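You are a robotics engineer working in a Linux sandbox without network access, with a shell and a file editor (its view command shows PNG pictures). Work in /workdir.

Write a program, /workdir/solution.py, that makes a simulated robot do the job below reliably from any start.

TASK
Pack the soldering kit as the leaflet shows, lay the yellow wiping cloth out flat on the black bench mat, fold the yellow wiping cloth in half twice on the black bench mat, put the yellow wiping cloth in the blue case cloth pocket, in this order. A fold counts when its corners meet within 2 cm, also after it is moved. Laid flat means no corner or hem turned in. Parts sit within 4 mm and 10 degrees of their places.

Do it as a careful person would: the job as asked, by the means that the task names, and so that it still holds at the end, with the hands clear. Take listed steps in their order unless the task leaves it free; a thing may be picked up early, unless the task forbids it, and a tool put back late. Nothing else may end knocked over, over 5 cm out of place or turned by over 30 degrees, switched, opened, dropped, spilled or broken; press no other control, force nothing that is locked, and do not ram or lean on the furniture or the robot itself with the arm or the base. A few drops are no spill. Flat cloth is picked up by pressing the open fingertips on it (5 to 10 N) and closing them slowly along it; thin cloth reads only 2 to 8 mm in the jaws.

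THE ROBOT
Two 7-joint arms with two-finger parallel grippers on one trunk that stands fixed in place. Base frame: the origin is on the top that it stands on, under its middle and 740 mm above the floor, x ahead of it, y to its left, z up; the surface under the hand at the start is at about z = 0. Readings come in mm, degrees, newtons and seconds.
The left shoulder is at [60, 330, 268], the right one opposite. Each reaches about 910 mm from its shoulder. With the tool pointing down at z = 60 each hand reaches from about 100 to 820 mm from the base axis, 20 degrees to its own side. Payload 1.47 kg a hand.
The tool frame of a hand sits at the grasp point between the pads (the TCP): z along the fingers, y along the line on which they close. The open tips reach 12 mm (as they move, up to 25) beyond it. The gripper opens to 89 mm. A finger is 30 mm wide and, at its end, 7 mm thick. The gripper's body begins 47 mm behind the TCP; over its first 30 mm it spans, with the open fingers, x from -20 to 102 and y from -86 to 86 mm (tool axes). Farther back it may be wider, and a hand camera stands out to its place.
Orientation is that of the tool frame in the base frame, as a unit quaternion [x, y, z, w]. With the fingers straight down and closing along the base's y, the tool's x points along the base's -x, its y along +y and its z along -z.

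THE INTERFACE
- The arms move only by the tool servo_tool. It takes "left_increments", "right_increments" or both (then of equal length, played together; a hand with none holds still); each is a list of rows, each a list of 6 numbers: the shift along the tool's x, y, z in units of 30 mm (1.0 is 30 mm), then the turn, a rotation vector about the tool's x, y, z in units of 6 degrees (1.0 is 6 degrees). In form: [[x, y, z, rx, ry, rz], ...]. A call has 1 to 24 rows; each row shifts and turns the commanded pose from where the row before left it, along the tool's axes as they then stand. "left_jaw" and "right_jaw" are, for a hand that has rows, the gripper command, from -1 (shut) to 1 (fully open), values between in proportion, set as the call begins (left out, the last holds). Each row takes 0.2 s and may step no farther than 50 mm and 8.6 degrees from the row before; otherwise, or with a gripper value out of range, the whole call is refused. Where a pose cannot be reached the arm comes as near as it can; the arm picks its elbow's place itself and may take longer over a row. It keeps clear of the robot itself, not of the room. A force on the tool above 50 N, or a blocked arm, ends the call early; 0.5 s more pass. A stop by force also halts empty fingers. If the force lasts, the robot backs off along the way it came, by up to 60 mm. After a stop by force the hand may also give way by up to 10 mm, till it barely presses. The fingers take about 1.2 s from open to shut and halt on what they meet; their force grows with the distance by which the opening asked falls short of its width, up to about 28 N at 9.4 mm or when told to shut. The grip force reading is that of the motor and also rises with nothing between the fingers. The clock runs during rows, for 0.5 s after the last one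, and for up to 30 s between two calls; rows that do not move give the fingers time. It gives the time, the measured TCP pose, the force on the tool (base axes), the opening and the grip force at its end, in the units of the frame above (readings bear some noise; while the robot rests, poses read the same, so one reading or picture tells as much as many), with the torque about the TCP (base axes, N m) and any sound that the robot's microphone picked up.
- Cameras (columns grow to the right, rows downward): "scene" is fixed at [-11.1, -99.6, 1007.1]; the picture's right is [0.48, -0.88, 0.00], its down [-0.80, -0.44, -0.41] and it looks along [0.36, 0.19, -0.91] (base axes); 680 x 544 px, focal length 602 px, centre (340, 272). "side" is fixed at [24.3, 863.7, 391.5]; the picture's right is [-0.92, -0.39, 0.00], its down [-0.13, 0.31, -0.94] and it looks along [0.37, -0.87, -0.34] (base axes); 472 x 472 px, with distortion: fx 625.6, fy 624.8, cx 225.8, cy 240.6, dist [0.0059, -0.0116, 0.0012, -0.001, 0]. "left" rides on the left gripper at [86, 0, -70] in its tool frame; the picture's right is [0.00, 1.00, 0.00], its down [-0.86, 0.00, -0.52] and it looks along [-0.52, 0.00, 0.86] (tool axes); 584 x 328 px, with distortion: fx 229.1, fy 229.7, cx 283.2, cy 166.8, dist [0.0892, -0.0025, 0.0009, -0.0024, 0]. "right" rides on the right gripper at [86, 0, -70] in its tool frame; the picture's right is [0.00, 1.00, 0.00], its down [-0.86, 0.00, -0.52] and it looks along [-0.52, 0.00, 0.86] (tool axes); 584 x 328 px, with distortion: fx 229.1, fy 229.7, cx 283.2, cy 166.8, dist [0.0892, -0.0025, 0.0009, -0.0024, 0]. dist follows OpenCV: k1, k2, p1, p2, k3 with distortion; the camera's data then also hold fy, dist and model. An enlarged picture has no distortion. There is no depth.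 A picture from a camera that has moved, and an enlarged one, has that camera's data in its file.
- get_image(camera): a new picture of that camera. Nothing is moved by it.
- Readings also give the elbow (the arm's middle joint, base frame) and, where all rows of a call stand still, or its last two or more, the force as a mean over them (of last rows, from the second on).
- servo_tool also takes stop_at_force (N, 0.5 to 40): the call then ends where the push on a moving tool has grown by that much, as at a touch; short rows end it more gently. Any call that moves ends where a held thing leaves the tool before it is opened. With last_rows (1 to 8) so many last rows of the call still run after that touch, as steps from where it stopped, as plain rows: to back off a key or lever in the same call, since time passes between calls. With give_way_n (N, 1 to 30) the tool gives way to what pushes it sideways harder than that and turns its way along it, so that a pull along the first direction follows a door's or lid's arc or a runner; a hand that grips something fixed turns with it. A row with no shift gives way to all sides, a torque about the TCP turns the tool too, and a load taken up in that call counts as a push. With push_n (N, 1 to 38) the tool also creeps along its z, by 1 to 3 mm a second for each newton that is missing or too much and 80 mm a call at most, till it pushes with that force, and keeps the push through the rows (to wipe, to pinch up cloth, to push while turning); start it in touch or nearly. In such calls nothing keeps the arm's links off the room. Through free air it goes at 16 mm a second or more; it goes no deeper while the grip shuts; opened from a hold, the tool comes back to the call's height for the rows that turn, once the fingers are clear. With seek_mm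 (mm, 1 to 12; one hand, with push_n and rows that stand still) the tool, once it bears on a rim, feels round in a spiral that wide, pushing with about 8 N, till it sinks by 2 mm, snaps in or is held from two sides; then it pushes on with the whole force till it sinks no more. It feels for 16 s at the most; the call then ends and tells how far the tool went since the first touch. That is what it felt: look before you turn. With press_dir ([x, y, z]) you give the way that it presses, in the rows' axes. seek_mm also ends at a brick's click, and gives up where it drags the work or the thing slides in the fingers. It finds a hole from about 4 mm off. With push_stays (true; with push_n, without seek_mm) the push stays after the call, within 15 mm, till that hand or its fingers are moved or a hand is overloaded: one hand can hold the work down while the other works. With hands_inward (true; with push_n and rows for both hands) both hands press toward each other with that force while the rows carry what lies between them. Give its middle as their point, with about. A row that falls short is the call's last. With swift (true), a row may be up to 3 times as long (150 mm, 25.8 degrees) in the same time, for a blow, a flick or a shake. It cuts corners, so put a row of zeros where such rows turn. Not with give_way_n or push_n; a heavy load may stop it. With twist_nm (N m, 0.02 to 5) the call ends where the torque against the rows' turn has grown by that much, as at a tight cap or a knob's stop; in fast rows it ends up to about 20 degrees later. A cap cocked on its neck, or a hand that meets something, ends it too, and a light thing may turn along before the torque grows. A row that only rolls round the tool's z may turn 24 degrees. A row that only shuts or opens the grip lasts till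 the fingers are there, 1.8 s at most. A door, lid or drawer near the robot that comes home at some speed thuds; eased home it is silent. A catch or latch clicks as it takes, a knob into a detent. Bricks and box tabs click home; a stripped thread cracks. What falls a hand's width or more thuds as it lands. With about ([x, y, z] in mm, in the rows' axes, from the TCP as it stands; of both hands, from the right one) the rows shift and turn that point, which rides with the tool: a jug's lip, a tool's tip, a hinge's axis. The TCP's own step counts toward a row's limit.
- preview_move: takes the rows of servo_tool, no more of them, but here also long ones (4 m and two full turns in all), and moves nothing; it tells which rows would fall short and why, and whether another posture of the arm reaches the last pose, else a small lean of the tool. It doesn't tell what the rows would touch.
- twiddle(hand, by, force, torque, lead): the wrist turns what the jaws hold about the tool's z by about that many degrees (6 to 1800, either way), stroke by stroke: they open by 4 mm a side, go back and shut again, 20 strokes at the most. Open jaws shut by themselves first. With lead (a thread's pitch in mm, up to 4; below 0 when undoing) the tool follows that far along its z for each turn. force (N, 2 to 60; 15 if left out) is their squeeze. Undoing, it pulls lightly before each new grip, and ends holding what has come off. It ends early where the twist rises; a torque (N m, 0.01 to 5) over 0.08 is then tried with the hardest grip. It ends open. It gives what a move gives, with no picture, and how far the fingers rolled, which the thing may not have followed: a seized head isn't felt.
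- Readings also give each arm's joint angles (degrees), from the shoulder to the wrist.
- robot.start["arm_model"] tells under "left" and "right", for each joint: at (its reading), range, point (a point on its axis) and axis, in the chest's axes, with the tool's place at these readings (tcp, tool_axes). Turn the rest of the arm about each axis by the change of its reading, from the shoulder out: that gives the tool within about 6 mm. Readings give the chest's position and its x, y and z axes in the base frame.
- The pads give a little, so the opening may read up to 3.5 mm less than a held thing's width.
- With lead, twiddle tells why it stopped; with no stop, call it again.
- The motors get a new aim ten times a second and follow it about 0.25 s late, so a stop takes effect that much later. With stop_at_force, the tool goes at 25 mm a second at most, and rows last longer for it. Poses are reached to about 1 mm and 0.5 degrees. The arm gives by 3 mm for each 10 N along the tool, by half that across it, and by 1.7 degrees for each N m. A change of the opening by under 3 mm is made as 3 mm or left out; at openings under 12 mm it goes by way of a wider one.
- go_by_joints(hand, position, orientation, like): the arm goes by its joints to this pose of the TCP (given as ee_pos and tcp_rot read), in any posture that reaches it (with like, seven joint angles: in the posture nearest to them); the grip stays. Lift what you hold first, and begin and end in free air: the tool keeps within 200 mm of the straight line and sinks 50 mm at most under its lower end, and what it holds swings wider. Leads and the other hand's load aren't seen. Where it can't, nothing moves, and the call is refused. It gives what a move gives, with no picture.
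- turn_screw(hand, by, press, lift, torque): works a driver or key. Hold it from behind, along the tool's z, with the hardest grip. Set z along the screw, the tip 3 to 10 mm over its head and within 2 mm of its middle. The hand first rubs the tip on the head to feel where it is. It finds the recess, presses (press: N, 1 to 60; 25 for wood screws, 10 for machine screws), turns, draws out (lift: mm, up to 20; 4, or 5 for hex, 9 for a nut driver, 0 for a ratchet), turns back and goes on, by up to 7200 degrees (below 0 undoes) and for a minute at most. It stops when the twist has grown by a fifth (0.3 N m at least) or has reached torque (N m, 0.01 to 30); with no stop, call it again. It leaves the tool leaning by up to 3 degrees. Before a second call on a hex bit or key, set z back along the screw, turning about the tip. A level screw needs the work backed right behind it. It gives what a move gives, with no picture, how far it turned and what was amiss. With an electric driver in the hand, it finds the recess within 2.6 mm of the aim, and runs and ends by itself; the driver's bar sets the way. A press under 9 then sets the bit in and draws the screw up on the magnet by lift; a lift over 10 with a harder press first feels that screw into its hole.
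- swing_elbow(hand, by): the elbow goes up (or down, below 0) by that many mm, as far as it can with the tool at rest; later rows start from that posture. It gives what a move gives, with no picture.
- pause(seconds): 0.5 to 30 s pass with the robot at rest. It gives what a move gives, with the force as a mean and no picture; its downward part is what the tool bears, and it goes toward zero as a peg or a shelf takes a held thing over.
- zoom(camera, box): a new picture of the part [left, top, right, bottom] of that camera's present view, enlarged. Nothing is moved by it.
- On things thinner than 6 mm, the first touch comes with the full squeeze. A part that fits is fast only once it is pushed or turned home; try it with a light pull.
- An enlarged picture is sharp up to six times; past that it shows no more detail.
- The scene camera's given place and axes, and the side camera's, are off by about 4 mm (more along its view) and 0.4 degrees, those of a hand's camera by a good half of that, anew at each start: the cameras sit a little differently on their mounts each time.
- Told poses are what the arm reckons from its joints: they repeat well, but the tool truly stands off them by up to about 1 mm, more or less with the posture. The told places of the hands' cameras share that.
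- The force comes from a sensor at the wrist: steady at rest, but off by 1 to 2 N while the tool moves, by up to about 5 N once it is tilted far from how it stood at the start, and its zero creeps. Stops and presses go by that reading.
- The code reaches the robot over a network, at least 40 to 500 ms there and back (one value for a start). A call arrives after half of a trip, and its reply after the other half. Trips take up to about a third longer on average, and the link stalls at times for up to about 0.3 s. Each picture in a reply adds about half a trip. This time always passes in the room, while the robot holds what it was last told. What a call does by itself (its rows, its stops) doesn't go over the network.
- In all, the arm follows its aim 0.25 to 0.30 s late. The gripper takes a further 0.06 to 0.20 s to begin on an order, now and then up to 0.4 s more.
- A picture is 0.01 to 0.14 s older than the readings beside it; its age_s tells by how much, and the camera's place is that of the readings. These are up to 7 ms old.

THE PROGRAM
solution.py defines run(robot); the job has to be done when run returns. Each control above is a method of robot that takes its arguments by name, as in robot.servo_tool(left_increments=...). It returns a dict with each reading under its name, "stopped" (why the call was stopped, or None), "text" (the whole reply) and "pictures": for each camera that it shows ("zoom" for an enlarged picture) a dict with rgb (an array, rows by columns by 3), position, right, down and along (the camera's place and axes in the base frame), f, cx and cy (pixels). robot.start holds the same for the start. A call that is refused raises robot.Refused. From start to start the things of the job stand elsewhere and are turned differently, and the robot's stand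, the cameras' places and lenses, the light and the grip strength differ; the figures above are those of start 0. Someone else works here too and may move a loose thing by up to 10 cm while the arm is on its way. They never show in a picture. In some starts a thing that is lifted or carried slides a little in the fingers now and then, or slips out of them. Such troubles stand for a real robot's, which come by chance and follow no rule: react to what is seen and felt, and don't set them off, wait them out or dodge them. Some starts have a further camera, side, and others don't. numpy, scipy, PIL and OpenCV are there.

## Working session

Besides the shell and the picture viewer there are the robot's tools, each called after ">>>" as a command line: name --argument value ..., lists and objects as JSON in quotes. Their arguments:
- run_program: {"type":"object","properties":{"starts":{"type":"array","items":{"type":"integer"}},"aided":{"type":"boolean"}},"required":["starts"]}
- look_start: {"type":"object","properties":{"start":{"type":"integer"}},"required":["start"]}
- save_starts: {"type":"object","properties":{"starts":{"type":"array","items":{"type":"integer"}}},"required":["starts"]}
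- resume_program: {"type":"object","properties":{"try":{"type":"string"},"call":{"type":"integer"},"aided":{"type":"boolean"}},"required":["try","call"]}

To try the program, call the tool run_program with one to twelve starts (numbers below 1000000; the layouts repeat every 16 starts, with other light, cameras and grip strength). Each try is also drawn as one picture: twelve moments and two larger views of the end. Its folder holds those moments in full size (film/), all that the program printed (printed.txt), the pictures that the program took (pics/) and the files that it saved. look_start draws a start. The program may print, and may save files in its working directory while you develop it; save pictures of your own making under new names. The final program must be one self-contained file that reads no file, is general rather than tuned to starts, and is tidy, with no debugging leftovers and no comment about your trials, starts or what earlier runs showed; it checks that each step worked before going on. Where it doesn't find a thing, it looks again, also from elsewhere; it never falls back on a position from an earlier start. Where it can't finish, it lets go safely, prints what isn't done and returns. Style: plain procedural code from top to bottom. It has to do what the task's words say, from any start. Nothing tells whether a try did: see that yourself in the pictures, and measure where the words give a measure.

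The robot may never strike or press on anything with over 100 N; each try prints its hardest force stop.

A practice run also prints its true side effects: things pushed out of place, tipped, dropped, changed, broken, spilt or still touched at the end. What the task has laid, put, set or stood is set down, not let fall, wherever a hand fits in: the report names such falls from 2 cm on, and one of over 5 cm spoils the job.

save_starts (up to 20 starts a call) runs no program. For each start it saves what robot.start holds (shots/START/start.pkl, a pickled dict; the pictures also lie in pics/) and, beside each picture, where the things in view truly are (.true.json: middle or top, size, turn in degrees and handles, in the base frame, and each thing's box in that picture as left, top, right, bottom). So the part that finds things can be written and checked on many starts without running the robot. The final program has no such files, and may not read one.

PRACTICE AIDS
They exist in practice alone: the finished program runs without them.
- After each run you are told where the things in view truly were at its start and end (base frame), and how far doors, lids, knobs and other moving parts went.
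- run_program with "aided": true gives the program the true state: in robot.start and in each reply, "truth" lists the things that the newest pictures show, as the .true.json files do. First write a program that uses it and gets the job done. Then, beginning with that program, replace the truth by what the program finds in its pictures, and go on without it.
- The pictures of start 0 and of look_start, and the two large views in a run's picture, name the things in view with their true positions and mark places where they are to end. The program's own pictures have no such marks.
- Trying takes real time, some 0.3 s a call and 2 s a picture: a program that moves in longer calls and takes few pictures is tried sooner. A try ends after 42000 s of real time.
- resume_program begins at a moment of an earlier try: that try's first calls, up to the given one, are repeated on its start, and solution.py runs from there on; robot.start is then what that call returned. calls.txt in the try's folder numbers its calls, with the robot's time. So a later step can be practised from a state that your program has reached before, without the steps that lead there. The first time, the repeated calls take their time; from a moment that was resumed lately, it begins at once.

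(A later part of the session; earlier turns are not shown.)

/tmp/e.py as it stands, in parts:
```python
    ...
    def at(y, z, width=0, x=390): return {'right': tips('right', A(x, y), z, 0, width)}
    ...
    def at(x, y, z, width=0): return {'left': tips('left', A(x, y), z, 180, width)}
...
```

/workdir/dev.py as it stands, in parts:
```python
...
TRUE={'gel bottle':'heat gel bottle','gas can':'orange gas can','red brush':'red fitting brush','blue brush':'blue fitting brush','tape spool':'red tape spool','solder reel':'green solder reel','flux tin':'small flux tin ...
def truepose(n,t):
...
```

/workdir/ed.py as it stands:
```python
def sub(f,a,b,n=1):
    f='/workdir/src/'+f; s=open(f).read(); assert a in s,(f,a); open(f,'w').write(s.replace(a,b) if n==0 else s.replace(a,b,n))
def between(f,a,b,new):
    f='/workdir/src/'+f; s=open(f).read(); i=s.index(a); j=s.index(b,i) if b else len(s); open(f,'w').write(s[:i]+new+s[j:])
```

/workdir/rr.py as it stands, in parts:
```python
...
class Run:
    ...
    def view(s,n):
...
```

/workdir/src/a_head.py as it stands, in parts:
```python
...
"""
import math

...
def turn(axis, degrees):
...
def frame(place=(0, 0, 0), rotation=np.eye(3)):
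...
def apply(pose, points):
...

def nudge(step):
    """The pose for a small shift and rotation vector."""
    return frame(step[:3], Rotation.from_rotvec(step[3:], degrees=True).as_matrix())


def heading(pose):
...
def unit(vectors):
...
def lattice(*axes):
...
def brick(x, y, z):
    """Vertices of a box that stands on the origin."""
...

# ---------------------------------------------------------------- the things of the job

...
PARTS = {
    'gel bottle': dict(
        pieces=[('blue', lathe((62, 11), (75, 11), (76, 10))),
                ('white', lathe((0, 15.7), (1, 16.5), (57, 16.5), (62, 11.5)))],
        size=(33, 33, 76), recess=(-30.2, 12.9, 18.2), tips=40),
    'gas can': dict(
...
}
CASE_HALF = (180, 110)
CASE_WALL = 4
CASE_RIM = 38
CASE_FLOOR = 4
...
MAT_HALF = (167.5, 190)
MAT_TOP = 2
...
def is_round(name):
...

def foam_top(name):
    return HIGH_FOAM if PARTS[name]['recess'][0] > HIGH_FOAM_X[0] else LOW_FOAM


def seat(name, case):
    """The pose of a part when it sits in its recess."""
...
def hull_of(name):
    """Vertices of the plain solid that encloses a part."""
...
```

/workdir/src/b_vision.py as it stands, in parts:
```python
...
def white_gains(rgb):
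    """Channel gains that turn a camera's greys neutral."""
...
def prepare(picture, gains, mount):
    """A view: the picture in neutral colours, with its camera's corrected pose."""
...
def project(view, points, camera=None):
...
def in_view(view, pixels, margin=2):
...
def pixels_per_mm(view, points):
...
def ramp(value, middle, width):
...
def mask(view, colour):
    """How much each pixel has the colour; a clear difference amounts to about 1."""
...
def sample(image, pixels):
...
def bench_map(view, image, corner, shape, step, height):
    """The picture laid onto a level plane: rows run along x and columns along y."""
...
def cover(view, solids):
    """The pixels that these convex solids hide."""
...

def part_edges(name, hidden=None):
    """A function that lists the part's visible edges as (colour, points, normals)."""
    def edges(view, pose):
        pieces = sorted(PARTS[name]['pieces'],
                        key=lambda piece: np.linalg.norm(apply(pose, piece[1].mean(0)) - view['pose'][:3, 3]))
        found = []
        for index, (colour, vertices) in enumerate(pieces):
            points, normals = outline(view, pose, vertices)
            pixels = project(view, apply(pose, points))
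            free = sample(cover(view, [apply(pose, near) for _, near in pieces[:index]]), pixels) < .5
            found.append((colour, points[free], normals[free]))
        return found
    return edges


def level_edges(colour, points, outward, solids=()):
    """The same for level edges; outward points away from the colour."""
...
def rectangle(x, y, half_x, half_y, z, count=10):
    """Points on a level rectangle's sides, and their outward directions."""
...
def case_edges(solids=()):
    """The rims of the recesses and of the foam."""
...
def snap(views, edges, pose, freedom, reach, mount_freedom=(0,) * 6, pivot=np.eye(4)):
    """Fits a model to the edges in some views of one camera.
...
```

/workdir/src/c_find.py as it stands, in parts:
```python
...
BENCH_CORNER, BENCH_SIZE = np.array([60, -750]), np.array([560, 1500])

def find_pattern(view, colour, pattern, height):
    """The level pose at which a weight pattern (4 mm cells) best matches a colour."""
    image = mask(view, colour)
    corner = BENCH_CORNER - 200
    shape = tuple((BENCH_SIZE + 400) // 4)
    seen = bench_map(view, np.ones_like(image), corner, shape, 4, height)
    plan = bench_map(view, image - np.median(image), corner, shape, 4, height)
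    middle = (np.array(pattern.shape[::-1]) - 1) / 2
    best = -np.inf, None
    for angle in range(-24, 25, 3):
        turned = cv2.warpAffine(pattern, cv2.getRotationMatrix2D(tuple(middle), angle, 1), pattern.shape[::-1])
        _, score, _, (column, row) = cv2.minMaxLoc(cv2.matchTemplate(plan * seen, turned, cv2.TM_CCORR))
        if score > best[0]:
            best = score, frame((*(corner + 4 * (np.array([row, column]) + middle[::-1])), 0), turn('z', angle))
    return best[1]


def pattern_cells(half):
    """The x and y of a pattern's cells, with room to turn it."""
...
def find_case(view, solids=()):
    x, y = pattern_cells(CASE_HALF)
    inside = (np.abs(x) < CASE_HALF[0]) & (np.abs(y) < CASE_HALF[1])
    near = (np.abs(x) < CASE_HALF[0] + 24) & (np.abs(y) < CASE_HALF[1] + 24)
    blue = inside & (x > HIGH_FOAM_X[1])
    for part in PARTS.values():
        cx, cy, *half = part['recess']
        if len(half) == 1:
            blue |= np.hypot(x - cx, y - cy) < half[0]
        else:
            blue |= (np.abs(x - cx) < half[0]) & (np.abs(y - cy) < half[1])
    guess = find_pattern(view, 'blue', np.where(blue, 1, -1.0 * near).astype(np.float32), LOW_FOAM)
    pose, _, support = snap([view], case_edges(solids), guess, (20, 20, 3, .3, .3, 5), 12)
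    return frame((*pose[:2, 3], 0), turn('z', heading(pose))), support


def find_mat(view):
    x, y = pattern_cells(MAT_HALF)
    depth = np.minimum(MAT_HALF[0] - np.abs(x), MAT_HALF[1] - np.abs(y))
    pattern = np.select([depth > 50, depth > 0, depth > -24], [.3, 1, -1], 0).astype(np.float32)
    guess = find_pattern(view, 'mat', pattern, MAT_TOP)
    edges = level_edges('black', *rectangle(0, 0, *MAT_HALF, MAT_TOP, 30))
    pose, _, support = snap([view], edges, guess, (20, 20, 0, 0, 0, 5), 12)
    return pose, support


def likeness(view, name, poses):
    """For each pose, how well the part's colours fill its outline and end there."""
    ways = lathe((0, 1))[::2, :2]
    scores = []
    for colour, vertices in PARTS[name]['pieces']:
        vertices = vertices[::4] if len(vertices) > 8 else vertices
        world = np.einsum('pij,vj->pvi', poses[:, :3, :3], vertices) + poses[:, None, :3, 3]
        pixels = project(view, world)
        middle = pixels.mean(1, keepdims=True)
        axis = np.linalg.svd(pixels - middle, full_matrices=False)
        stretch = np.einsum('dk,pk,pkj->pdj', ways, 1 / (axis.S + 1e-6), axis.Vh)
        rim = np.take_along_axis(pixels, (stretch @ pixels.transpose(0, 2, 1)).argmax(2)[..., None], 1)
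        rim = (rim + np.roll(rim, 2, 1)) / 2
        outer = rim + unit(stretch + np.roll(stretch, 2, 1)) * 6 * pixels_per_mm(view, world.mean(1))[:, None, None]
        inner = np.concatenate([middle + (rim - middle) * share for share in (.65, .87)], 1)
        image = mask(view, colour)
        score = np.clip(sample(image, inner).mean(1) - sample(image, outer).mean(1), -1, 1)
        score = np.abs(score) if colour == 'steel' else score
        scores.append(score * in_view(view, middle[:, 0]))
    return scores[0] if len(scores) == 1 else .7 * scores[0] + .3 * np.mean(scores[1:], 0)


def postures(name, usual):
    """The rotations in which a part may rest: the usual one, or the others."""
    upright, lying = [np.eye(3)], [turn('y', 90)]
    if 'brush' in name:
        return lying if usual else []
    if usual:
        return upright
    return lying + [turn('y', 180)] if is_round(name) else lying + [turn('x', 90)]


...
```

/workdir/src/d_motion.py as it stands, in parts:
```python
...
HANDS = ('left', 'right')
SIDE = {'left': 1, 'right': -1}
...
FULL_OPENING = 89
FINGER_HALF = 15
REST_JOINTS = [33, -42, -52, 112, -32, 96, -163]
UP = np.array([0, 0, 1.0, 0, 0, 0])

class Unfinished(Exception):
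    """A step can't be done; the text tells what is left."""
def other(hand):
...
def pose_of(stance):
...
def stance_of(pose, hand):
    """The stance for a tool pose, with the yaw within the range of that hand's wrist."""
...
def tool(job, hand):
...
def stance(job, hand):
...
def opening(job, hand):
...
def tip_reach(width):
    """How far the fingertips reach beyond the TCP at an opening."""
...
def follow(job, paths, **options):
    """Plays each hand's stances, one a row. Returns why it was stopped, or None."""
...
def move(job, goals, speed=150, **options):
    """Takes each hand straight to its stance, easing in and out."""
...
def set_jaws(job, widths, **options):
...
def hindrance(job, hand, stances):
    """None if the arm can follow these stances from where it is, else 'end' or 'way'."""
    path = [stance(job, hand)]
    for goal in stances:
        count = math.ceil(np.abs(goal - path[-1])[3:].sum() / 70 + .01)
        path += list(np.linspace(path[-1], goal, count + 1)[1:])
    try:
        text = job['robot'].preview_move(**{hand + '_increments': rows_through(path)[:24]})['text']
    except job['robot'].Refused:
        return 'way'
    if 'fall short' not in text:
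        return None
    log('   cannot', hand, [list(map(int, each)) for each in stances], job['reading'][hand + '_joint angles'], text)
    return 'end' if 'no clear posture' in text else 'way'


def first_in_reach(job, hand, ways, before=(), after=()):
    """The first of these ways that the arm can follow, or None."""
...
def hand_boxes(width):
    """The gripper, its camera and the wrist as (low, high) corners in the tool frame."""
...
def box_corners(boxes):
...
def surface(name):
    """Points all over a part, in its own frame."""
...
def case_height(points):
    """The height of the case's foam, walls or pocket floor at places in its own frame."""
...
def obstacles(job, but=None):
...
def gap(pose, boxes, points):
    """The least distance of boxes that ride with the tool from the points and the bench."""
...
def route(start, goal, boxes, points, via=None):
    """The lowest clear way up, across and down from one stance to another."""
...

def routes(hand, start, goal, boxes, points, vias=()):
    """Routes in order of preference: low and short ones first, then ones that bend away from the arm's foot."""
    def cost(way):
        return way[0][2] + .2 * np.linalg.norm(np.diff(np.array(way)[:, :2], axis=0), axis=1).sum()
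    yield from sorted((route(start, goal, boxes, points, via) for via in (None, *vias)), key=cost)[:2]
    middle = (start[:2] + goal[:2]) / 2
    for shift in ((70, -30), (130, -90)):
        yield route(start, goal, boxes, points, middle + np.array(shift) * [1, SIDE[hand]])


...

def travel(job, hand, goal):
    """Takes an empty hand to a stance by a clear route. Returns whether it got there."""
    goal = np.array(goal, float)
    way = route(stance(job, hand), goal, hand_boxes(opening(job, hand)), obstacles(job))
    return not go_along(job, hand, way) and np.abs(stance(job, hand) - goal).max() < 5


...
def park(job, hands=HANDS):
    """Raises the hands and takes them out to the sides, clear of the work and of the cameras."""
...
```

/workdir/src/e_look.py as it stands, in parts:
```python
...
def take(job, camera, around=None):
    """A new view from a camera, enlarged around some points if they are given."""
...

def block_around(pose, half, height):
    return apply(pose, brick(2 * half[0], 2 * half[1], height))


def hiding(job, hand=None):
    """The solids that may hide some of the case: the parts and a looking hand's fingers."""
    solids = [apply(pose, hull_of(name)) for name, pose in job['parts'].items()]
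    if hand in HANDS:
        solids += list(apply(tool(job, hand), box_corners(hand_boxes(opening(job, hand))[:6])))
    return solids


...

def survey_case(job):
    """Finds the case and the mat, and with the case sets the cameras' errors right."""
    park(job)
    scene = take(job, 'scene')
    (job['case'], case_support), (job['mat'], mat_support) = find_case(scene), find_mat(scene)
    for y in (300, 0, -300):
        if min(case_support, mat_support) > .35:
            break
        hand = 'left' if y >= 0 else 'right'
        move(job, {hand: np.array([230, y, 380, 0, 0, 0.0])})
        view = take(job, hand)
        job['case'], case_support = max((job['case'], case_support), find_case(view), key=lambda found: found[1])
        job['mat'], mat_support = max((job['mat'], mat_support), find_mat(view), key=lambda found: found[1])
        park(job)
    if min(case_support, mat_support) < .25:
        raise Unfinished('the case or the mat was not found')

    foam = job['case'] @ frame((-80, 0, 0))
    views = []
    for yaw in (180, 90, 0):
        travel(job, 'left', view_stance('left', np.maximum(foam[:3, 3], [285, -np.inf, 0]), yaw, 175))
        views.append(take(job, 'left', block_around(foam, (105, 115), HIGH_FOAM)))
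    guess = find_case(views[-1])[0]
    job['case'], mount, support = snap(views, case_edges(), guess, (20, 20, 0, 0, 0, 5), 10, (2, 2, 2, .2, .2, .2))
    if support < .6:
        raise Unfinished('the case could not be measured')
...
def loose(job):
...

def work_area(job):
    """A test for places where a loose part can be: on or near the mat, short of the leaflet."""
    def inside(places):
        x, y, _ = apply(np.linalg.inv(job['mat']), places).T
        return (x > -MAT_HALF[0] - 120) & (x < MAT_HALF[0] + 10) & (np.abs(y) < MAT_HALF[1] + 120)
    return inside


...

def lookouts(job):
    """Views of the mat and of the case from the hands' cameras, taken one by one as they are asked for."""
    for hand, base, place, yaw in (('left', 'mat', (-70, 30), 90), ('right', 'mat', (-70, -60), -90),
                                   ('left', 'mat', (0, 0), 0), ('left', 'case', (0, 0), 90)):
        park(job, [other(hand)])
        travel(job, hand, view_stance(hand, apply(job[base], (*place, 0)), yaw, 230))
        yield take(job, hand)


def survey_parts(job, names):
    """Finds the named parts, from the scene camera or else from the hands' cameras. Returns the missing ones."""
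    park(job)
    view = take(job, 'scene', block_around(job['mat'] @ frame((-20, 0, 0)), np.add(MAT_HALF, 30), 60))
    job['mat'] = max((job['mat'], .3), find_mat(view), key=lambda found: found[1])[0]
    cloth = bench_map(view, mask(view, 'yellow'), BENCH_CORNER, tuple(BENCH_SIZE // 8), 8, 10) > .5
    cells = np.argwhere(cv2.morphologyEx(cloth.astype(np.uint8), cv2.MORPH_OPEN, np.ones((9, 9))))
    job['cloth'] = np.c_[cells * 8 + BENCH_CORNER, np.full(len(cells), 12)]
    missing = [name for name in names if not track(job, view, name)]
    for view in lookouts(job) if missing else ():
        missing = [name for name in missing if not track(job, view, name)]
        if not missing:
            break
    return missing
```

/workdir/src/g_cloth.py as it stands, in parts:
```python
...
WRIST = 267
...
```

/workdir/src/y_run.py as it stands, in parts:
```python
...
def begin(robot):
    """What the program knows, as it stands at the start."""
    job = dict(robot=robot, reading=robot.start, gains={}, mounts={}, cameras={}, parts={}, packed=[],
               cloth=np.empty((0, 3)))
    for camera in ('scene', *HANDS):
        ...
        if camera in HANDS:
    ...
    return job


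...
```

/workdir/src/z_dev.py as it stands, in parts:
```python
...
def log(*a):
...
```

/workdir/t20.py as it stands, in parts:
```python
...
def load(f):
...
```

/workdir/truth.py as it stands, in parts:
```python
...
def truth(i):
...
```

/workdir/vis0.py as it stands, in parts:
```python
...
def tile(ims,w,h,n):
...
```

```bash
cd /workdir && cp -r src bak/src_035pre
cat > /tmp/p.py <<'E'
import sys; sys.path.insert(0,'/workdir')
from ed import *
between('c_find.py','def find_pattern','    middle = (np.array','''def find_pattern(view, colour, pattern, height, ignored=0):
    """The level pose at which a weight pattern (4 mm cells) best matches a colour."""
    image = mask(view, colour)
    corner = BENCH_CORNER - 200
    shape = tuple((BENCH_SIZE + 400) // 4)
    plan = bench_map(view, (image - np.median(image)) * (1 - ignored), corner, shape, 4, height)
''')
sub('c_find.py','cv2.matchTemplate(plan * seen,','cv2.matchTemplate(plan,')
between('c_find.py','def find_mat','def likeness','''def find_mat(view, case):
    x, y = pattern_cells(MAT_HALF)
    depth = np.minimum(MAT_HALF[0] - np.abs(x), MAT_HALF[1] - np.abs(y))
    pattern = np.select([depth > 50, depth > 0, depth > -24], [.3, 1, -1], 0).astype(np.float32)
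    beside = [block_around(case, CASE_HALF, CASE_RIM)]
    guess = find_pattern(view, 'mat', pattern, MAT_TOP, np.maximum(cover(view, beside), mask(view, 'yellow')))
    edges = level_edges('black', *rectangle(0, 0, *MAT_HALF, MAT_TOP, 30), beside)
    pose, _, support = snap([view], edges, guess, (20, 20, 0, 0, 0, 5), 12)
    return pose, support


''')
between('c_find.py','def postures',None,'''def postures(name, tipped):
    """The rotations in which a part rests: its usual one, or those after it has tipped over."""
    if is_brush(name):
        return [] if tipped else [turn('y', 90)]
    return [turn('y', 90)] if tipped else [np.eye(3)]


def resting(name, rotation):
    """The pose of a part that rests in this rotation with its middle over the origin."""
    points = hull_of(name) @ rotation.T
    return frame((*-points.mean(0)[:2], -points[:, 2].min()), rotation)


def find_part(view, name, places, tipped=False):
    """The pose of a part that rests at one of these places, and how sure that is (0 to 1)."""
    colour, vertices = PARTS[name]['pieces'][0]
    best = None, 0.0
    for posture in postures(name, tipped):
        level = resting(name, posture)
        middle = apply(level, vertices.mean(0))
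        centres = places + [0, 0, middle[2]]
        pixels = project(view, centres)
        centres = centres[in_view(view, pixels) & (sample(mask(view, colour), pixels) > .3)]
        if not len(centres):
            continue
        spins = [0] if is_round(name) and not is_lying(level) else range(0, 360 if is_round(name) else 180, 12)
        poses = []
        for spin in spins:
            batch = np.repeat([frame(rotation=turn('z', spin)) @ frame(-middle) @ level], len(centres), 0)
            batch[:, :3, 3] += centres
            poses.append(batch)
        scores = np.concatenate([likeness(view, name, batch) for batch in poses])
        poses, centres = np.concatenate(poses), np.tile(centres, (len(spins), 1))
        for _ in range(3):
            index = scores.argmax()
            if scores[index] < .2:
                break
            best = surer(best, refit(view, name, head_first(view, name, poses[index]), 5))
            scores[np.linalg.norm(centres - centres[index], axis=1) < 20] = 0
    return best


def surer(first, second):
    return second if second[1] > first[1] else first


def head_first(view, name, pose):
    """A lying brush's pose, turned end for end if its stem and head show at the other end of the handle."""
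    if not is_brush(name):
        return pose
    shades = np.log(view['rgb'].mean(2) + 10)
    poses = [levelled(name, pose), levelled(name, pose) @ frame((0, 0, BRUSH_HANDLE), turn('x', 180))]
    marks = []
    for each in poses:
        strip = lattice([0], np.arange(-6, 6.1), np.arange(BRUSH_HANDLE + 7, 116, 3))
        middle, left, right = (sample(shades, project(view, apply(each, strip + [0, side, 0]))).reshape(13, -1)
                               for side in (0, 12, -12))
        ridge = np.maximum(np.minimum(middle - left, middle - right), np.minimum(left - middle, right - middle))
        marks.append(np.median(ridge.max(0)) + np.median(ridge[:, :5], axis=1).max())
    return poses[int(marks[1] > marks[0])]


def levelled(name, pose):
    """A lying part's pose, spun about its own axis till its x points up."""
    if not is_lying(pose):
        return pose
    across = unit(np.cross(pose[:3, 2], [0, 0, 1]))
    return frame(pose[:3, 3], np.column_stack([np.cross(across, pose[:3, 2]), across, pose[:3, 2]]))


def refit(view, name, pose, reach, uneven=False):
    """Fits a resting part near a pose. Returns its pose and how sure that is."""
    level = np.abs(pose[2, :3]) < .5
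    freedom = np.r_[np.where(level, 10, uneven), np.where(level, uneven, 10)]
    if is_round(name):
        freedom[5] = 0
    pose, _, support = snap([view], part_edges(name), pose, freedom, reach)
    return pose, support * float(ramp(likeness(view, name, pose[None])[0], .3, .5))


def outline_match(view, name, pose, poses):
    """For each of some poses near a given one, how much of the part's outline lies on edges in the picture."""
    shades = np.log(view['rgb'] + 12)
    last = np.array(shades.shape[1::-1]) - 1
    matches = []
    for _, points, normals in part_edges(name)(view, pose):
        seen = in_view(view, project(view, apply(pose, points)), 12)
        points, normals = points[seen], normals[seen]
        pixels = project(view, np.einsum('pij,vj->pvi', poses[:, :3, :3], points) + poses[:, None, :3, 3])
        across = normals * .6 * pixels_per_mm(view, apply(pose, points))[:, None]
        inner, outer = (np.clip(pixels + side * across, 0, last).astype(int) for side in (-1, 1))
        step = np.linalg.norm(shades[inner[..., 1], inner[..., 0]] - shades[outer[..., 1], outer[..., 0]], axis=-1)
        matches.append(step / (step + .25))
    matches = np.hstack(matches)
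    return matches.sum(1) / max(matches.shape[1], 1)
''')
sub('a_head.py','''def nudge(step):
    """The pose for a small shift and rotation vector."""
    return frame(step[:3], Rotation.from_rotvec(step[3:], degrees=True).as_matrix())
''','''def nudge(steps):
    """The pose for a small shift and rotation vector, or the poses for rows of them."""
    poses = np.zeros(steps.shape[:-1] + (4, 4)) + np.eye(4)
    poses[..., :3, :3] = Rotation.from_rotvec(steps[..., 3:], degrees=True).as_matrix()
    poses[..., :3, 3] = steps[..., :3]
    return poses
''')
sub('a_head.py','''def foam_top''','''def is_brush(name):
    return name.endswith('brush')


def is_lying(pose):
    return abs(pose[2, 2]) < .5


def foam_top''')
sub('a_head.py','CASE_HALF = (180','BRUSH_HANDLE = 72\nCASE_HALF = (180')
sub('a_head.py','''# ---------------------------------------------------------------- the things''','''def block_around(pose, half, height):
    return apply(pose, brick(2 * half[0], 2 * half[1], height))


# ---------------------------------------------------------------- the things''')
between('e_look.py','def block_around','def hiding','')
sub('b_vision.py','def part_edges(name, hidden=None):','def part_edges(name):')
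E
python3 /tmp/p.py
cat > t3.py <<'E'
from dev import *
import time,sys
for i in range(16):
    s=pickle.load(open(f'shots/{i}/start.pkl','rb')); T=truth(i); p=s['pictures']['scene']
    t0=time.time(); g=white_gains(p['rgb']); v=prepare(p,g,np.eye(4))
    case,sc=find_case(v); mat,sm=find_mat(v,case); dy=T['black bench mat']['top'][1]
    print(i,'mat',(mat[:2,3]-case[:2,3]+[23,330]).round(),round(heading(mat),1),round(sm,2),end=' | ')
    _,mount,_=snap([v],case_edges(),frame((345.3,330+dy,0)),(0,)*6,12,(5,5,8,.5,.5,.5))
    v=prepare(p,g,mount); t0=time.time()
    places=lattice(np.arange(60,500,3.),np.arange(dy-250,dy+220,3.),[2])
    for n,tn in TRUE.items():
        Q,sure=find_part(v,n,places); P=truepose(n,T[tn])
        print(n.split()[-1][:3], 'none' if Q is None else f'{np.linalg.norm((Q-P)[:2,3]):.0f}/{sure:.2f}'+'(%.1f)'%find_part(v,n,places,True)[1],end=' ')
    print(round(time.time()-t0,1))
E
python3 t3.py
```

```text
0 mat [ 1. 50.] -0.1 0.76 | bot 1/0.93(0.4) can 1/0.69(0.2) bru 2/0.68(0.0) bru 2/0.75(0.0) spo 0/0.95(0.2) ree 0/0.81(0.2) tin 0/0.76(0.4) box 0/1.00(0.7) blo 0/0.99(0.8) 28.8
1 mat [ 8. -1.] -0.4 0.61 | bot 1/0.90(0.3) can 1/0.83(0.2) bru 0/0.71(0.0) bru 1/0.74(0.0) spo 1/0.87(0.2) ree 0/0.82(0.2) tin 1/0.80(0.3) box 1/0.86(0.7) blo 1/0.90(0.7) 27.3
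2 mat [-0. -1.] -0.0 0.66 | bot 1/0.96(0.3) can 2/0.60(0.3) bru 1/0.71(0.0) bru 0/0.68(0.0) spo 1/0.90(0.2) ree 0/0.83(0.3) tin 1/0.80(0.3) box 1/1.00(0.8) blo 0/0.88(0.7) 27.2
3 mat [ 1. -1.] 0.0 0.75 | bot 1/0.88(0.3) can 1/0.85(0.1) bru 1/0.74(0.0) bru 2/0.76(0.0) spo 0/0.97(0.1) ree 1/0.75(0.2) tin 1/0.83(0.5) box 1/1.00(0.7) blo 3/0.87(0.5) 30.2
4 mat [ 2. -1.] 0.3 0.74 | bot 0/0.88(0.3) can 1/0.89(0.2) bru 2/0.70(0.0) bru 2/0.78(0.0) spo 1/0.82(0.2) ree 1/0.84(0.2) tin 2/0.88(0.3) box 1/1.00(0.8) blo 0/0.92(0.6) 28.6
5 mat [-1. -0.] 0.1 0.59 | bot 0/0.95(0.4) can 3/0.43(0.1) bru 2/0.90(0.0) bru 2/0.81(0.0) spo 1/0.92(0.2) ree 1/0.87(0.3) tin 1/0.83(0.3) box 1/0.98(0.7) blo 1/0.73(0.8) 29.3
6 mat [-1. -1.] -0.1 0.74 | bot 1/0.93(0.4) can 1/0.72(0.2) bru 1/0.75(0.0) bru 2/0.90(0.0) spo 1/0.88(0.2) ree 0/0.76(0.2) tin 1/0.75(0.2) box 1/0.78(0.9) blo 1/0.74(0.6) 29.9
7 mat [1. 0.] 0.1 0.75 | bot 1/0.93(0.4) can 1/0.96(0.2) bru 1/0.73(0.0) bru 1/0.67(0.0) spo 0/0.91(0.2) ree 1/0.78(0.1) tin 0/0.80(0.3) box 4/0.61(0.8) blo 0/1.00(0.7) 30.2
8 mat [-3. -2.] 0.0 0.68 | bot 1/0.89(0.4) can 2/0.67(0.1) bru 2/0.84(0.0) bru 2/0.69(0.0) spo 2/0.86(0.2) ree 3/0.74(0.2) tin 4/0.93(0.3) box 2/0.87(0.8) blo 3/0.75(0.9) 30.7
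9 mat [-0. -1.] -0.1 0.74 | bot 1/0.94(0.4) can 0/0.52(0.2) bru 1/0.83(0.0) bru 1/0.82(0.0) spo 1/0.86(0.2) ree 0/0.74(0.3) tin 1/0.76(0.4) box 2/0.76(0.9) blo 0/1.00(0.6) 31.6
10 mat [-0.  0.] -0.2 0.73 | bot 0/0.97(0.3) can 1/0.77(0.3) bru 1/0.76(0.0) bru 1/0.81(0.0) spo 1/0.79(0.1) ree 1/0.85(0.3) tin 1/0.80(0.3) box 1/0.84(0.7) blo 0/0.90(0.5) 30.2
11 mat [-0. -0.] 0.2 0.58 | bot 0/0.92(0.3) can 1/0.89(0.2) bru 1/0.62(0.0) bru 1/0.61(0.0) spo 1/0.92(0.3) ree 0/0.98(0.3) tin 1/0.78(0.4) box 1/0.68(1.0) blo 1/0.47(0.7) 30.5
12 mat [ 2. -1.] 0.2 0.6 | bot 0/0.95(0.3) can 0/0.95(0.3) bru 1/0.80(0.0) bru 1/0.71(0.0) spo 1/0.83(0.1) ree 0/0.88(0.3) tin 1/0.84(0.3) box 0/0.86(0.7) blo 2/0.63(0.9) 29.5
13 mat [ 3. -0.] 0.5 0.71 | bot 1/0.92(0.4) can 1/0.78(0.1) bru 1/0.81(0.0) bru 1/0.81(0.0) spo 1/0.78(0.2) ree 0/0.84(0.3) tin 1/0.83(0.4) box 1/0.94(0.8) blo 0/0.99(0.4) 30.2
14 mat [ 0. -1.] 0.0 0.54 | bot 1/0.94(0.3) can 1/0.79(0.2) bru 1/0.69(0.0) bru 0/0.69(0.0) spo 0/0.89(0.1) ree 0/0.83(0.2) tin 1/0.93(0.3) box 1/0.76(1.0) blo 0/0.99(0.6) 29.5
15 mat [-2.  0.] -0.2 0.53 | bot 207/0.29(0.2) can 1/0.92(0.3) bru 1/0.75(0.0) bru 2/0.73(0.0) spo 0/0.89(0.2) ree 1/0.84(0.3) tin 1/0.88(0.3) box 1/0.83(0.8) blo 1/1.00(0.4) 31.5
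```

```bash
cd /workdir && cat > /tmp/p.py <<'E'
import sys; sys.path.insert(0,'/workdir')
from ed import *
between('c_find.py','def find_pattern','    middle = (np.array','''def find_pattern(view, image, pattern, height):
    """The level pose at which a weight pattern (4 mm cells) best matches an image of a view."""
    corner = BENCH_CORNER - 200
    plan = bench_map(view, image, corner, tuple((BENCH_SIZE + 400) // 4), 4, height)
''')
sub('c_find.py',"find_pattern(view, 'blue', np.where","find_pattern(view, mask(view, 'blue'), np.where")
sub('c_find.py',"""    guess = find_pattern(view, 'mat', pattern, MAT_TOP, np.maximum(cover(view, beside), mask(view, 'yellow')))
""","""    dark = mask(view, 'mat') * (1 - cover(view, beside)) + .5 * mask(view, 'yellow')
    guess = find_pattern(view, dark, pattern, MAT_TOP)
""")
between('e_look.py','def survey_case','    foam = job','''def survey_case(job):
    """Finds the case and the mat, and with the case sets the cameras' errors right."""
    park(job)
    case = mat = None, 0
    for hand, y in ((None, 0), ('left', 300), ('left', 0), ('right', -300)):
        if hand:
            move(job, {hand: np.array([270, y, 380, 0, 0, 0.0])})
        view = take(job, hand or 'scene')
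        park(job)
        case = surer(case, find_case(view))
        mat = surer(mat, find_mat(view, case[0])) if case[1] else mat
        if min(case[1], mat[1]) > .35:
            break
    if min(case[1], mat[1]) < .25:
        raise Unfinished('the case or the mat was not found')
    job['case'], job['mat'] = case[0], mat[0]

''')
between('e_look.py','def work_area','def lookouts','''def resting_places(job, name):
    """Where a loose part may be: on or near the mat, after a fall also on the case, but not in another part."""
    places = lattice(*[np.arange(c, c + s, 3.0) for c, s in zip(BENCH_CORNER, BENCH_SIZE)], [MAT_TOP])
    x, y, _ = apply(np.linalg.inv(job['mat']), places).T
    possible = (x > -MAT_HALF[0] - 120) & (x < MAT_HALF[0] + 30) & (np.abs(y) < MAT_HALF[1] + 120)
    local = apply(np.linalg.inv(job['case']), places)
    on_case = (np.abs(local[:, :2]) < CASE_HALF).all(1)
    places[on_case, 2] = case_height(local[on_case]) - 2
    places = places[np.where(on_case, name in job['dropped'], possible)]
    for each, pose in job['parts'].items():
        if each != name:
            for point in apply(pose, lattice([0], [0], np.linspace(10, PARTS[each]['size'][2] - 10, 8))):
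                places = places[np.linalg.norm(places[:, :2] - point[:2], axis=1) > 15]
    return places


def track(job, view, name, least=.45):
    """Updates a part's pose from a view. Returns whether the view shows the part."""
    known = job['parts'].get(name)
    shown = known is not None and in_view(view, project(view, known[:3, 3]))
    found = refit(view, name, known, 5) if shown else (None, 0)
    if found[1] < .6 or name in job['dropped']:
        places = resting_places(job, name)
        found = surer(found, find_part(view, name, places))
        if name in job['dropped'] or is_round(name) and found[1] < .3:
            found = surer(found, find_part(view, name, places, tipped=True))
    if .2 < found[1] < .6:
        pose, sure = refit(view, name, found[0], 5, uneven=True)
        found = surer(found, (pose, sure - .1))
    if found[1] > least:
        job['parts'][name] = head_first(view, name, found[0])
    return found[1] > least


def track_case(job, view, camera):
    """The case's pose as a view shows it, or None. A case that has shifted is noted, with what it holds."""
    edges = case_edges(hiding(job, camera))
    case, _, support = snap([view], edges, job['case'], (4, 4, 1.5, .2, .2, 1), 5)
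    if support < .45 and camera == 'scene':
        case, support = find_case(view, hiding(job))
    log('  case', support, case[:3, 3] - job['case'][:3, 3])
    if support < .45:
        return None
    if np.linalg.norm((case - job['case'])[:2, 3]) > 3.5:
        job['case'] = frame((*case[:2, 3], 0), turn('z', heading(case)))
        job['parts'].update({name: seat(name, job['case']) for name in job['packed']})
    return case


''')
between('e_look.py','def survey_parts',None,'''def survey_parts(job, names):
    """Finds the named parts, from the scene camera or else from the hands' cameras. Returns the missing ones."""
    park(job)
    track_case(job, take(job, 'scene', block_around(job['case'], np.add(CASE_HALF, 100), 60)), 'scene')
    view = take(job, 'scene', block_around(job['mat'] @ frame((-20, 0, 0)), np.add(MAT_HALF, 30), 60))
    job['mat'] = surer((job['mat'], .3), find_mat(view, job['case']))[0]
    cloth = bench_map(view, mask(view, 'yellow'), BENCH_CORNER, tuple(BENCH_SIZE // 8), 8, 10) > .5
    cells = np.argwhere(cv2.morphologyEx(cloth.astype(np.uint8), cv2.MORPH_OPEN, np.ones((9, 9))))
    job['cloth'] = np.c_[cells * 8 + BENCH_CORNER, np.full(len(cells), 12)]
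    missing = [name for name in names if not track(job, view, name)]
    for view in lookouts(job) if missing else ():
        missing = [name for name in missing if not track(job, view, name)]
        if not missing:
            break
    return missing
''')
sub('y_run.py',"packed=[],\n","packed=[],\n               dropped=set(), ")
sub('y_run.py',"dropped=set(),                cloth","dropped=set(), cloth")

between('d_motion.py','def routes','def travel','''def stretch(hand, place):
    """The way from a hand's shoulder to a place, seen from above."""
    return np.asarray(place)[:2] - [60, 330 * SIDE[hand]]


def wrist_way(hand, each):
    return stretch(hand, apply(pose_of(each), [0, 0, -WRIST]))


def round_shoulder(hand, start, goal):
    """A via that keeps the wrist off its own shoulder, or None if the straight way does."""
    shares = np.linspace(0, 1, 11)[:, None]
    ways = np.array([wrist_way(hand, each) for each in start + shares * (goal - start)])
    radii = np.linalg.norm(ways, axis=1)
    if radii.min() > min(215, radii[0] - 8, radii[-1] - 8):
        return None
    return (start[:2] + goal[:2]) / 2 + unit(ways[5]) * max(250 - radii[5], 20)


def routes(hand, start, goal, boxes, points, vias=()):
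    """Routes in order of preference: low and short ones first, then ones that bend away from the arm's foot."""
    def cost(way):
        return way[0][2] + .2 * np.linalg.norm(np.diff(np.array(way)[:, :2], axis=0), axis=1).sum()
    ways = [route(start, goal, boxes, points, via) for via in (round_shoulder(hand, start, goal), *vias)]
    ways = [way for way in ways if way is ways[0] or all(round_shoulder(hand, *leg) is None for leg in zip(way, way[1:]))]
    yield from sorted(ways, key=cost)[:2]
    middle = (start[:2] + goal[:2]) / 2
    for shift in ((70, -30), (130, -90)):
        yield route(start, goal, boxes, points, middle + np.array(shift) * [1, SIDE[hand]])


def arrived(job, goals):
    return all(np.abs(stance(job, hand) - goal).max() < 5 for hand, goal in goals.items())


def go_along(job, hand, stances, speed=200):
    """Returns whether the hand got to each of the stances in turn."""
    for goal in stances:
        if np.abs(goal - stance(job, hand)).max() > 2:
            if move(job, {hand: goal}, speed) or not arrived(job, {hand: goal}):
                log('  OFF', job['reading']['stopped'], stance(job, hand), goal)
                return False
    return True


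''')
sub('d_motion.py','''    way = route(stance(job, hand), goal, hand_boxes(opening(job, hand)), obstacles(job))
    return not go_along(job, hand, way) and np.abs(stance(job, hand) - goal).max() < 5
''','''    ways = routes(hand, stance(job, hand), goal, hand_boxes(opening(job, hand)), obstacles(job))
    return go_along(job, hand, next(ways))
''')
sub('d_motion.py','FINGER_HALF = 15\n','FINGER_HALF = 15\nWRIST = 267\n')
sub('d_motion.py',"    log('   cannot', hand, [list(map(int, each)) for each in stances], job['reading'][hand + '_joint angles'], text)\n","    log('   cannot', hand, [list(map(int, each)) for each in stances[-2:]], text[:200])\n")
E
python3 /tmp/p.py
cat > src/f_pack.py <<'E'


# ---------------------------------------------------------------- taking a part from one place to another

HOVER = 60
GRIP_MARGIN = 14
RELEASE_MARGIN = 7


def grips(name, lying, tips):
    """The ways to hold a part down to a height on it: the tool's pose in the part's frame, the width and a cost."""
    x, y, _ = PARTS[name]['size']
    if lying:
        choices = [(0, tilt, y, abs(tilt - 67) / 5) for tilt in (67, 75)]
    elif is_round(name):
        choices = [(0, tilt, x, abs(tilt) / 4) for tilt in (0, 12, 28)]
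    else:
        choices = [(90, tilt, x, abs(tilt) / 10) for tilt in (0, 20, -20)] + [(0, tilt, y, 5) for tilt in (0, 25)]
    return [(grip_at(name, yaw, tilt, width, tips - 2 * bool(tilt and not lying)), width, cost)
            for yaw, tilt, width, cost in choices]


def grip_at(name, yaw, tilt, width, tips):
    tip, sine, cosine = tip_reach(width), math.sin(math.radians(abs(tilt))), math.cos(math.radians(tilt))
    back = (tip - 9) * sine
    if tilt > 45:
        back = max(back, tip * sine + FINGER_HALF * cosine - (PARTS[name]['size'][0] / 2 - 2))
    height = tips + tip * cosine + FINGER_HALF * sine
    return pose_of((*(turn('z', yaw) @ [back * np.sign(tilt), 0, height]), yaw, tilt, 0))


def alike(name, pose):
    """The poses in which an upright part looks the same."""
    spins = [0] if is_lying(pose) else range(0, 360, 15 if is_round(name) else 180)
    return [pose @ frame(rotation=turn('z', spin)) for spin in spins]


def with_part(name, grip, width):
    """The hand's boxes and one around the part that it holds."""
    points = apply(np.linalg.inv(grip), hull_of(name))
    return np.concatenate([hand_boxes(width), [[points.min(0), points.max(0)]]])


def arm_cost(hand, goal):
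    """How awkward a stance is for the arm."""
    yaw, radius = SIDE[hand] * goal[3], np.linalg.norm(wrist_way(hand, goal))
    if not -25 < yaw < 250:
        return math.inf
    return max(0, 10 - yaw) / 15 + max(0, yaw - 110) / 60 + max(0, radius - 640) / 12 + max(0, 190 - radius) / 25


def roomy(poses, grip, width, points):
    """Those of a part's poses that leave room for the hand, each with a cost for how little."""
    boxes = hand_boxes(min(width, FULL_OPENING))
    rooms = [min(gap(frame((0, 0, lift)) @ pose @ grip, boxes, points) for lift in (8, 35)) for pose in poses]
    return [(pose, 12 * max(0, 1 - room / 12) ** 2) for pose, room in zip(poses, rooms) if room > 1.5]


def plan_transfer(job, name, targets, holds, rim):
    """Chooses a hand, a hold and routes that take a part to one of the targets, over a rim of some height."""
    part = levelled(name, job['parts'][name])
    points = obstacles(job, but=name)
    options = []
    for grip, width, grip_cost in holds:
        starts = roomy(alike(name, part), grip, width + GRIP_MARGIN, points)
        ends = roomy(targets, grip, width + RELEASE_MARGIN, points[points[:, 2] > rim])
        for hand, (start, start_cost), (target, end_cost) in itertools.product(HANDS, starts, ends):
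            pick, place = stance_of(start @ grip, hand), stance_of(target @ grip, hand)
            cost = (grip_cost + start_cost + end_cost + arm_cost(hand, pick) + arm_cost(hand, place)
                    + abs(pick[3] - place[3]) / 150 + (stance(job, hand)[2] > 350)
                    + 3 * sum(np.abs(pick - failed).max() < 20 for failed in job['failed picks']))
            if place[4] > 45:
                cost += 4 * (1 + pose_of(place)[1, 2] * SIDE[hand])
            options.append(dict(cost=cost, hand=hand, grip=grip, width=width, pick=pick, place=place, target=target,
                                rise=rim - apply(target, hull_of(name))[:, 2].min() + 14))
    options = sorted((plan for plan in options if plan['cost'] < math.inf), key=lambda plan: plan['cost'])
    for hand in dict.fromkeys(plan['hand'] for plan in options):
        park(job, [other(hand)])
        plan = first_workable(job, name, [plan for plan in options if plan['hand'] == hand])
        if plan:
            log(name, hand, round(plan['cost'], 1), plan['pick'], plan['place'], [round(way[2]) for way in plan['carry']])
            return plan
    log('NO WAY', name, len(options))
    return None


def first_workable(job, name, options):
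    """The first of one hand's options that its arm can carry out, with its routes."""
    approaches, beyond = {}, set()
    vias = apply(job['case'], [(x, -CASE_HALF[1] - 45, 0) for x in (-140, 60)])[:, :2]
    for plan in options:
        hand, pick, place = plan['hand'], plan['pick'], plan['place']
        start, end = [tuple(np.round(each)) for each in (pick, place)]
        if end in beyond or len(beyond) + len(approaches) > 12:
            continue
        if start not in approaches:
            boxes = hand_boxes(min(plan['width'] + GRIP_MARGIN, FULL_OPENING))
            ways = routes(hand, stance(job, hand), pick + HOVER * UP, boxes, obstacles(job))
            approaches[start] = first_in_reach(job, hand, ways, after=[pick])
        if approaches[start]:
            boxes = with_part(name, plan['grip'], plan['width'])
            ways = routes(hand, pick, place + plan['rise'] * UP, boxes, obstacles(job, but=name), vias)
            carry = first_in_reach(job, hand, ways, [*approaches[start], pick], [place])
            if carry:
                return {**plan, 'approach': approaches[start], 'carry': carry}
            beyond.add(end)
    return None


def close_view(job, hand, name, pose):
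    size = np.array(PARTS[name]['size'])
    return take(job, hand, block_around(pose, size[:2] / 2 + 14, size[2]))


def holds(job, plan):
    return -5 < opening(job, plan['hand']) - plan['width'] < 3


def pick_up(job, name, plan):
    """Goes to the part, looks at it once more and grips it. Returns whether it is held."""
    hand, width = plan['hand'], plan['width']
    spread = min(width + GRIP_MARGIN, FULL_OPENING)
    set_jaws(job, {hand: spread})
    if not go_along(job, hand, plan['approach']):
        return False
    view = take(job, hand)
    if not track(job, view, name):
        survey_parts(job, loose(job))
        return False
    for each in loose(job):
        if each != name:
            track(job, view, each, least=.65)
    part = min(alike(name, levelled(name, job['parts'][name])),
               key=lambda pose: np.abs(pose @ plan['grip'] - pose_of(plan['pick']))[:3, :3].sum())
    pick = stance_of(part @ plan['grip'], hand)
    room = gap(pose_of(pick + 8 * UP), hand_boxes(spread), obstacles(job, but=name))
    if np.abs(pick - plan['pick']).max() > 15 or room < .5 or not go_along(job, hand, [pick + (HOVER - 5) * UP]):
        return False
    stopped = move(job, {hand: pick}, stop_at_force=6)
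    there, sure = refit(close_view(job, hand, name, part), name, part, 5)
    log('  before grip', bool(stopped), sure, (there - part)[:3, 3])
    if not stopped and sure > .2 and np.linalg.norm((there - part)[:3, 3]) < 4:
        set_jaws(job, {hand: width - 11})
        if is_lying(part) and -9 < opening(job, hand) - width < 0:
            plan['width'] = opening(job, hand)
        if holds(job, plan):
            part[:2, 3] = (tool(job, hand) @ np.linalg.inv(plan['grip']))[:2, 3]
            fitted, sure = refit(close_view(job, hand, name, part), name, part, 2.5)
            log('  gripped', sure, np.linalg.inv(part)[:3] @ fitted[:, 3], opening(job, hand))
            plan['rest'] = fitted if sure > .3 else part
            plan['grip'] = np.linalg.inv(plan['rest']) @ tool(job, hand)
            return True
        set_jaws(job, {hand: spread})
    move(job, {hand: pick + HOVER * UP})
    return False


def fetch(job, name, plan):
    """Picks a part up and carries it over its target. Returns whether it is held there."""
    hand = plan['hand']
    if not pick_up(job, name, plan):
        log('  not picked', job['reading']['stopped'], opening(job, hand))
        job['failed picks'].append(plan['pick'])
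        return False
    lifted = stance(job, hand)
    lifted[2] = plan['carry'][0][2]
    if go_along(job, hand, [lifted, *plan['carry'][1:]], 150) and holds(job, plan):
        return True
    give_up(job, name, plan)
    return False


def give_up(job, name, plan):
    """Sets a part back where it was taken from, or else looks where it fell."""
    hand = plan['hand']
    log('LOST', name, opening(job, hand), stance(job, hand))
    job['failed picks'].append(plan['pick'])
    if holds(job, plan):
        above = stance_of(plan['rest'] @ plan['grip'], hand) + 25 * UP
        boxes = with_part(name, plan['grip'], plan['width'])
        way = first_in_reach(job, hand, routes(hand, stance(job, hand), above, boxes, obstacles(job, but=name)))
        if way and go_along(job, hand, way, 150):
            return set_down(job, name, plan, plan['rest'])
    if holds(job, plan):
        raise Unfinished(f'the {name} could not be set down again')
    job['dropped'].add(name)
    survey_parts(job, loose(job))


def creep(job, hand, goal, force):
    """Goes slowly to a stance, till the hand meets something."""
    here = stance(job, hand)
    count = math.ceil(np.linalg.norm((goal - here)[:3]) / 2 + .01)
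    return follow(job, {hand: np.linspace(here, goal, count + 1)[1:]}, stop_at_force=force)


def set_down(job, name, plan, pose):
    hand = plan['hand']
    creep(job, hand, stance_of(pose @ plan['grip'], hand) - 6 * UP, 4)
    let_part_go(job, name, plan, pose)


def let_part_go(job, name, plan, pose):
    """Opens the fingers a little and draws them off a part that rests in this pose."""
    hand = plan['hand']
    set_jaws(job, {hand: PARTS[name]['size'][1] + RELEASE_MARGIN if is_round(name) else plan['width'] + RELEASE_MARGIN})
    job['parts'][name] = pose
    here = stance(job, hand)
    if here[4] > 45:
        away = np.r_[-45 * tool(job, hand)[:3, 2], 0, 0, 0]
    else:
        away = (apply(pose, hull_of(name))[:, 2].max() + 15 - here[2] + tip_reach(plan['width'])) * UP
    move(job, {hand: here + away}, 100)


def free_spot(job, name):
    """The place on the mat that is farthest from other things."""
    spots = apply(job['mat'], lattice(range(-60, 61, 15), range(-90, 121, 15), [0]))
    points = obstacles(job, but=name)
    rooms = np.linalg.norm(spots[:, None, :2] - points[:, :2], axis=2).min(1)
    return np.r_[spots[rooms.argmax(), :2], MAT_TOP]


def shift(job, name):
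    """Moves a part to a free place on the mat and, if it has tipped over, stands it up. Returns whether there is a way."""
    x, _, z = PARTS[name]['size']
    lying = is_lying(job['parts'][name])
    if is_brush(name):
        choices, headings = [(grip_at(name, 0, 90, x, 30), x, 0)], range(150, 211, 30)
    else:
        choices, headings = grips(name, lying, max(z / 2 - 20, 1) if lying else PARTS[name]['tips']), range(0, 360, 15)
    posture, spot = postures(name, False)[0], frame(free_spot(job, name))
    targets = [levelled(name, spot @ resting(name, turn('z', each) @ posture)) for each in headings]
    plan = plan_transfer(job, name, targets, choices, MAT_TOP)
    if plan and fetch(job, name, plan):
        set_down(job, name, plan, plan['target'])
    return plan is not None


# ---------------------------------------------------------------- packing the kit

# For each try at a recess: which of the grips that the picture allows to go by, and the offsets to feel at.
PROBES = ((0, [(0, 0), (1.6, 0), (-1.6, 0)]), (1, [(0, 0), (0, 1.5), (0, -1.5)]), (0, [(0, 0), (3.2, 0), (-3.2, 0)]))


def measure_in_hand(job, name, plan):
    """The tool's pose in the held part's frame if the part has stayed put, and if it has slid; the likelier first."""
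    hand, grip = plan['hand'], plan['grip']
    expected = tool(job, hand) @ np.linalg.inv(grip)
    view = close_view(job, hand, name, expected)
    across = unit(grip[:3, 1] * [1, 1, 0])
    pads = frame(apply(grip, (0, 0, 8)), np.column_stack([np.cross(across, [0, 0, 1]), across, [0, 0, 1]]))
    sideways, highest = (np.arange(-6, 6.1), 7) if is_brush(name) else ([-.5, 0, .5], 2)
    slides = lattice(sideways, [-.6, 0, .6], np.arange(-11, highest + .1), [0], np.arange(-8, 8.1), [0])
    poses = expected @ pads @ nudge(slides) @ np.linalg.inv(pads)
    matches, sizes = outline_match(view, name, expected, poses), np.abs(slides) @ [1.5, 0, .5, 0, 1, 0]
    merits = matches - .03 * np.sqrt(sizes + 1)
    stayed, slid = np.where(sizes < 1.6, merits, -1).argmax(), merits.argmax()
    log('  in hand', matches[stayed], slides[stayed][[0, 2, 4]], matches[slid], slides[slid][[0, 2, 4]])
    order = [slid, stayed] if matches[slid] > matches[stayed] + .075 else [stayed, slid]
    return np.linalg.inv(poses[order]) @ tool(job, hand)


def lower_in(job, hand, goal, depth, offsets):
    """Feels for the recess at these offsets from a stance that lies depth below its rim, and goes in."""
    for offset in offsets:
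        aim = goal + np.r_[turn('z', goal[3])[:2, :2] @ offset, 0, 0, 0, 0]
        if move(job, {hand: aim + (depth + 5) * UP}, 60) or not arrived(job, {hand: aim + (depth + 5) * UP}):
            return False
        if not creep(job, hand, aim + max(depth - 6, 0) * UP, 3):
            stopped = move(job, {hand: aim}, stop_at_force=7)
            log('  lowered', offset, bool(stopped), stance(job, hand) - aim)
            if stance(job, hand)[2] < aim[2] + depth / 4:
                return True
        log('  rim', offset, stance(job, hand) - aim - depth * UP, job['reading'][hand + '_force'], job['reading'][hand + '_ft_torque'])
        move(job, {hand: np.r_[stance(job, hand)[:2], aim[2] + depth + 5, aim[3:]]}, 60)
    return False


def put_in(job, name, plan):
    """Lines the held part up with its recess, lowers it and lets go. Returns whether it went in."""
    hand = plan['hand']
    target = np.linalg.inv(plan['case']) @ plan['target']
    for choice, offsets in PROBES:
        grip = measure_in_hand(job, name, plan)[choice]
        job['parts'][name] = tool(job, hand) @ np.linalg.inv(grip)
        case = track_case(job, take(job, hand), hand)
        if case is None:
            break
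        goal = stance_of(case @ target @ grip, hand)
        tips = apply(pose_of(goal), box_corners(hand_boxes(plan['width'] + RELEASE_MARGIN)[[0, 3]]))[..., 2].min()
        short = max(0, foam_top(name) + case[2, 3] + 3 - tips)
        above = np.r_[goal[:2], stance(job, hand)[2], goal[3:]]
        went_in = lower_in(job, hand, goal + short * UP, foam_top(name) - CASE_FLOOR - short, offsets)
        if not holds(job, plan):
            break
        if went_in:
            let_part_go(job, name, plan, seat(name, job['case']))
            return True
        move(job, {hand: above})
    return False


def sits(job, view, name):
    """Whether a view shows the part in its recess."""
    target = seat(name, job['case'])
    pose, _, support = snap([view], part_edges(name), target, (2, 2, 2, 2, 2, 0), 3.5)
    log('  seated', support, np.linalg.inv(target)[:3] @ pose @ [0, 0, 20, 1], likeness(view, name, pose[None])[0])
    return support > .2 and np.linalg.norm(apply(pose, (0, 0, 20)) - apply(target, (0, 0, 20))) < 8


def is_packed(job, name, hand):
    """Looks at a part that was let go in its recess, if need be a second time from above."""
    if sits(job, take(job, hand), name):
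        return True
    park(job)
    return sits(job, take(job, 'scene', block_around(job['parts'][name], (60, 60), 120)), name)


def nearest_loose(job, name):
    own = apply(job['parts'][name], surface(name))
    others = [each for each in loose(job) if each != name and each in job['parts']]
    return min(others, default=name, key=lambda each: np.linalg.norm(
        own[:, None] - apply(job['parts'][each], surface(each)), axis=2).min())


def pack_part(job, name):
    job['failed picks'] = []
    for _ in range(9):
        if name not in job['parts'] and survey_parts(job, [name]):
            continue
        lying, plan = is_lying(job['parts'][name]), None
        if lying == is_brush(name):
            targets = alike(name, seat(name, job['case']))
            plan = plan_transfer(job, name, targets, grips(name, lying, PARTS[name]['tips']), foam_top(name))
        if plan is None:
            if not shift(job, name) and not shift(job, nearest_loose(job, name)):
                survey_parts(job, loose(job))
            continue
        plan['case'] = job['case']
        if not fetch(job, name, plan):
            continue
        if not put_in(job, name, plan):
            give_up(job, name, plan)
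            survey_parts(job, [name])
        elif is_packed(job, name, plan['hand']):
            job['packed'].append(name)
            return
        else:
            job['dropped'].add(name)
            del job['parts'][name]
    raise Unfinished(f'the {name} is not packed')


def pack_kit(job):
    survey_case(job)
    log('case', job['case'][:3, 3], heading(job['case']), [m[:3, 3] for m in job['mounts'].values()])
    log('missing', survey_parts(job, list(PARTS)))
    for name in PARTS:
        pack_part(job, name)
E
sed -i 's/^import math$/import itertools\nimport math/' src/a_head.py
```

```text
(no output)
```

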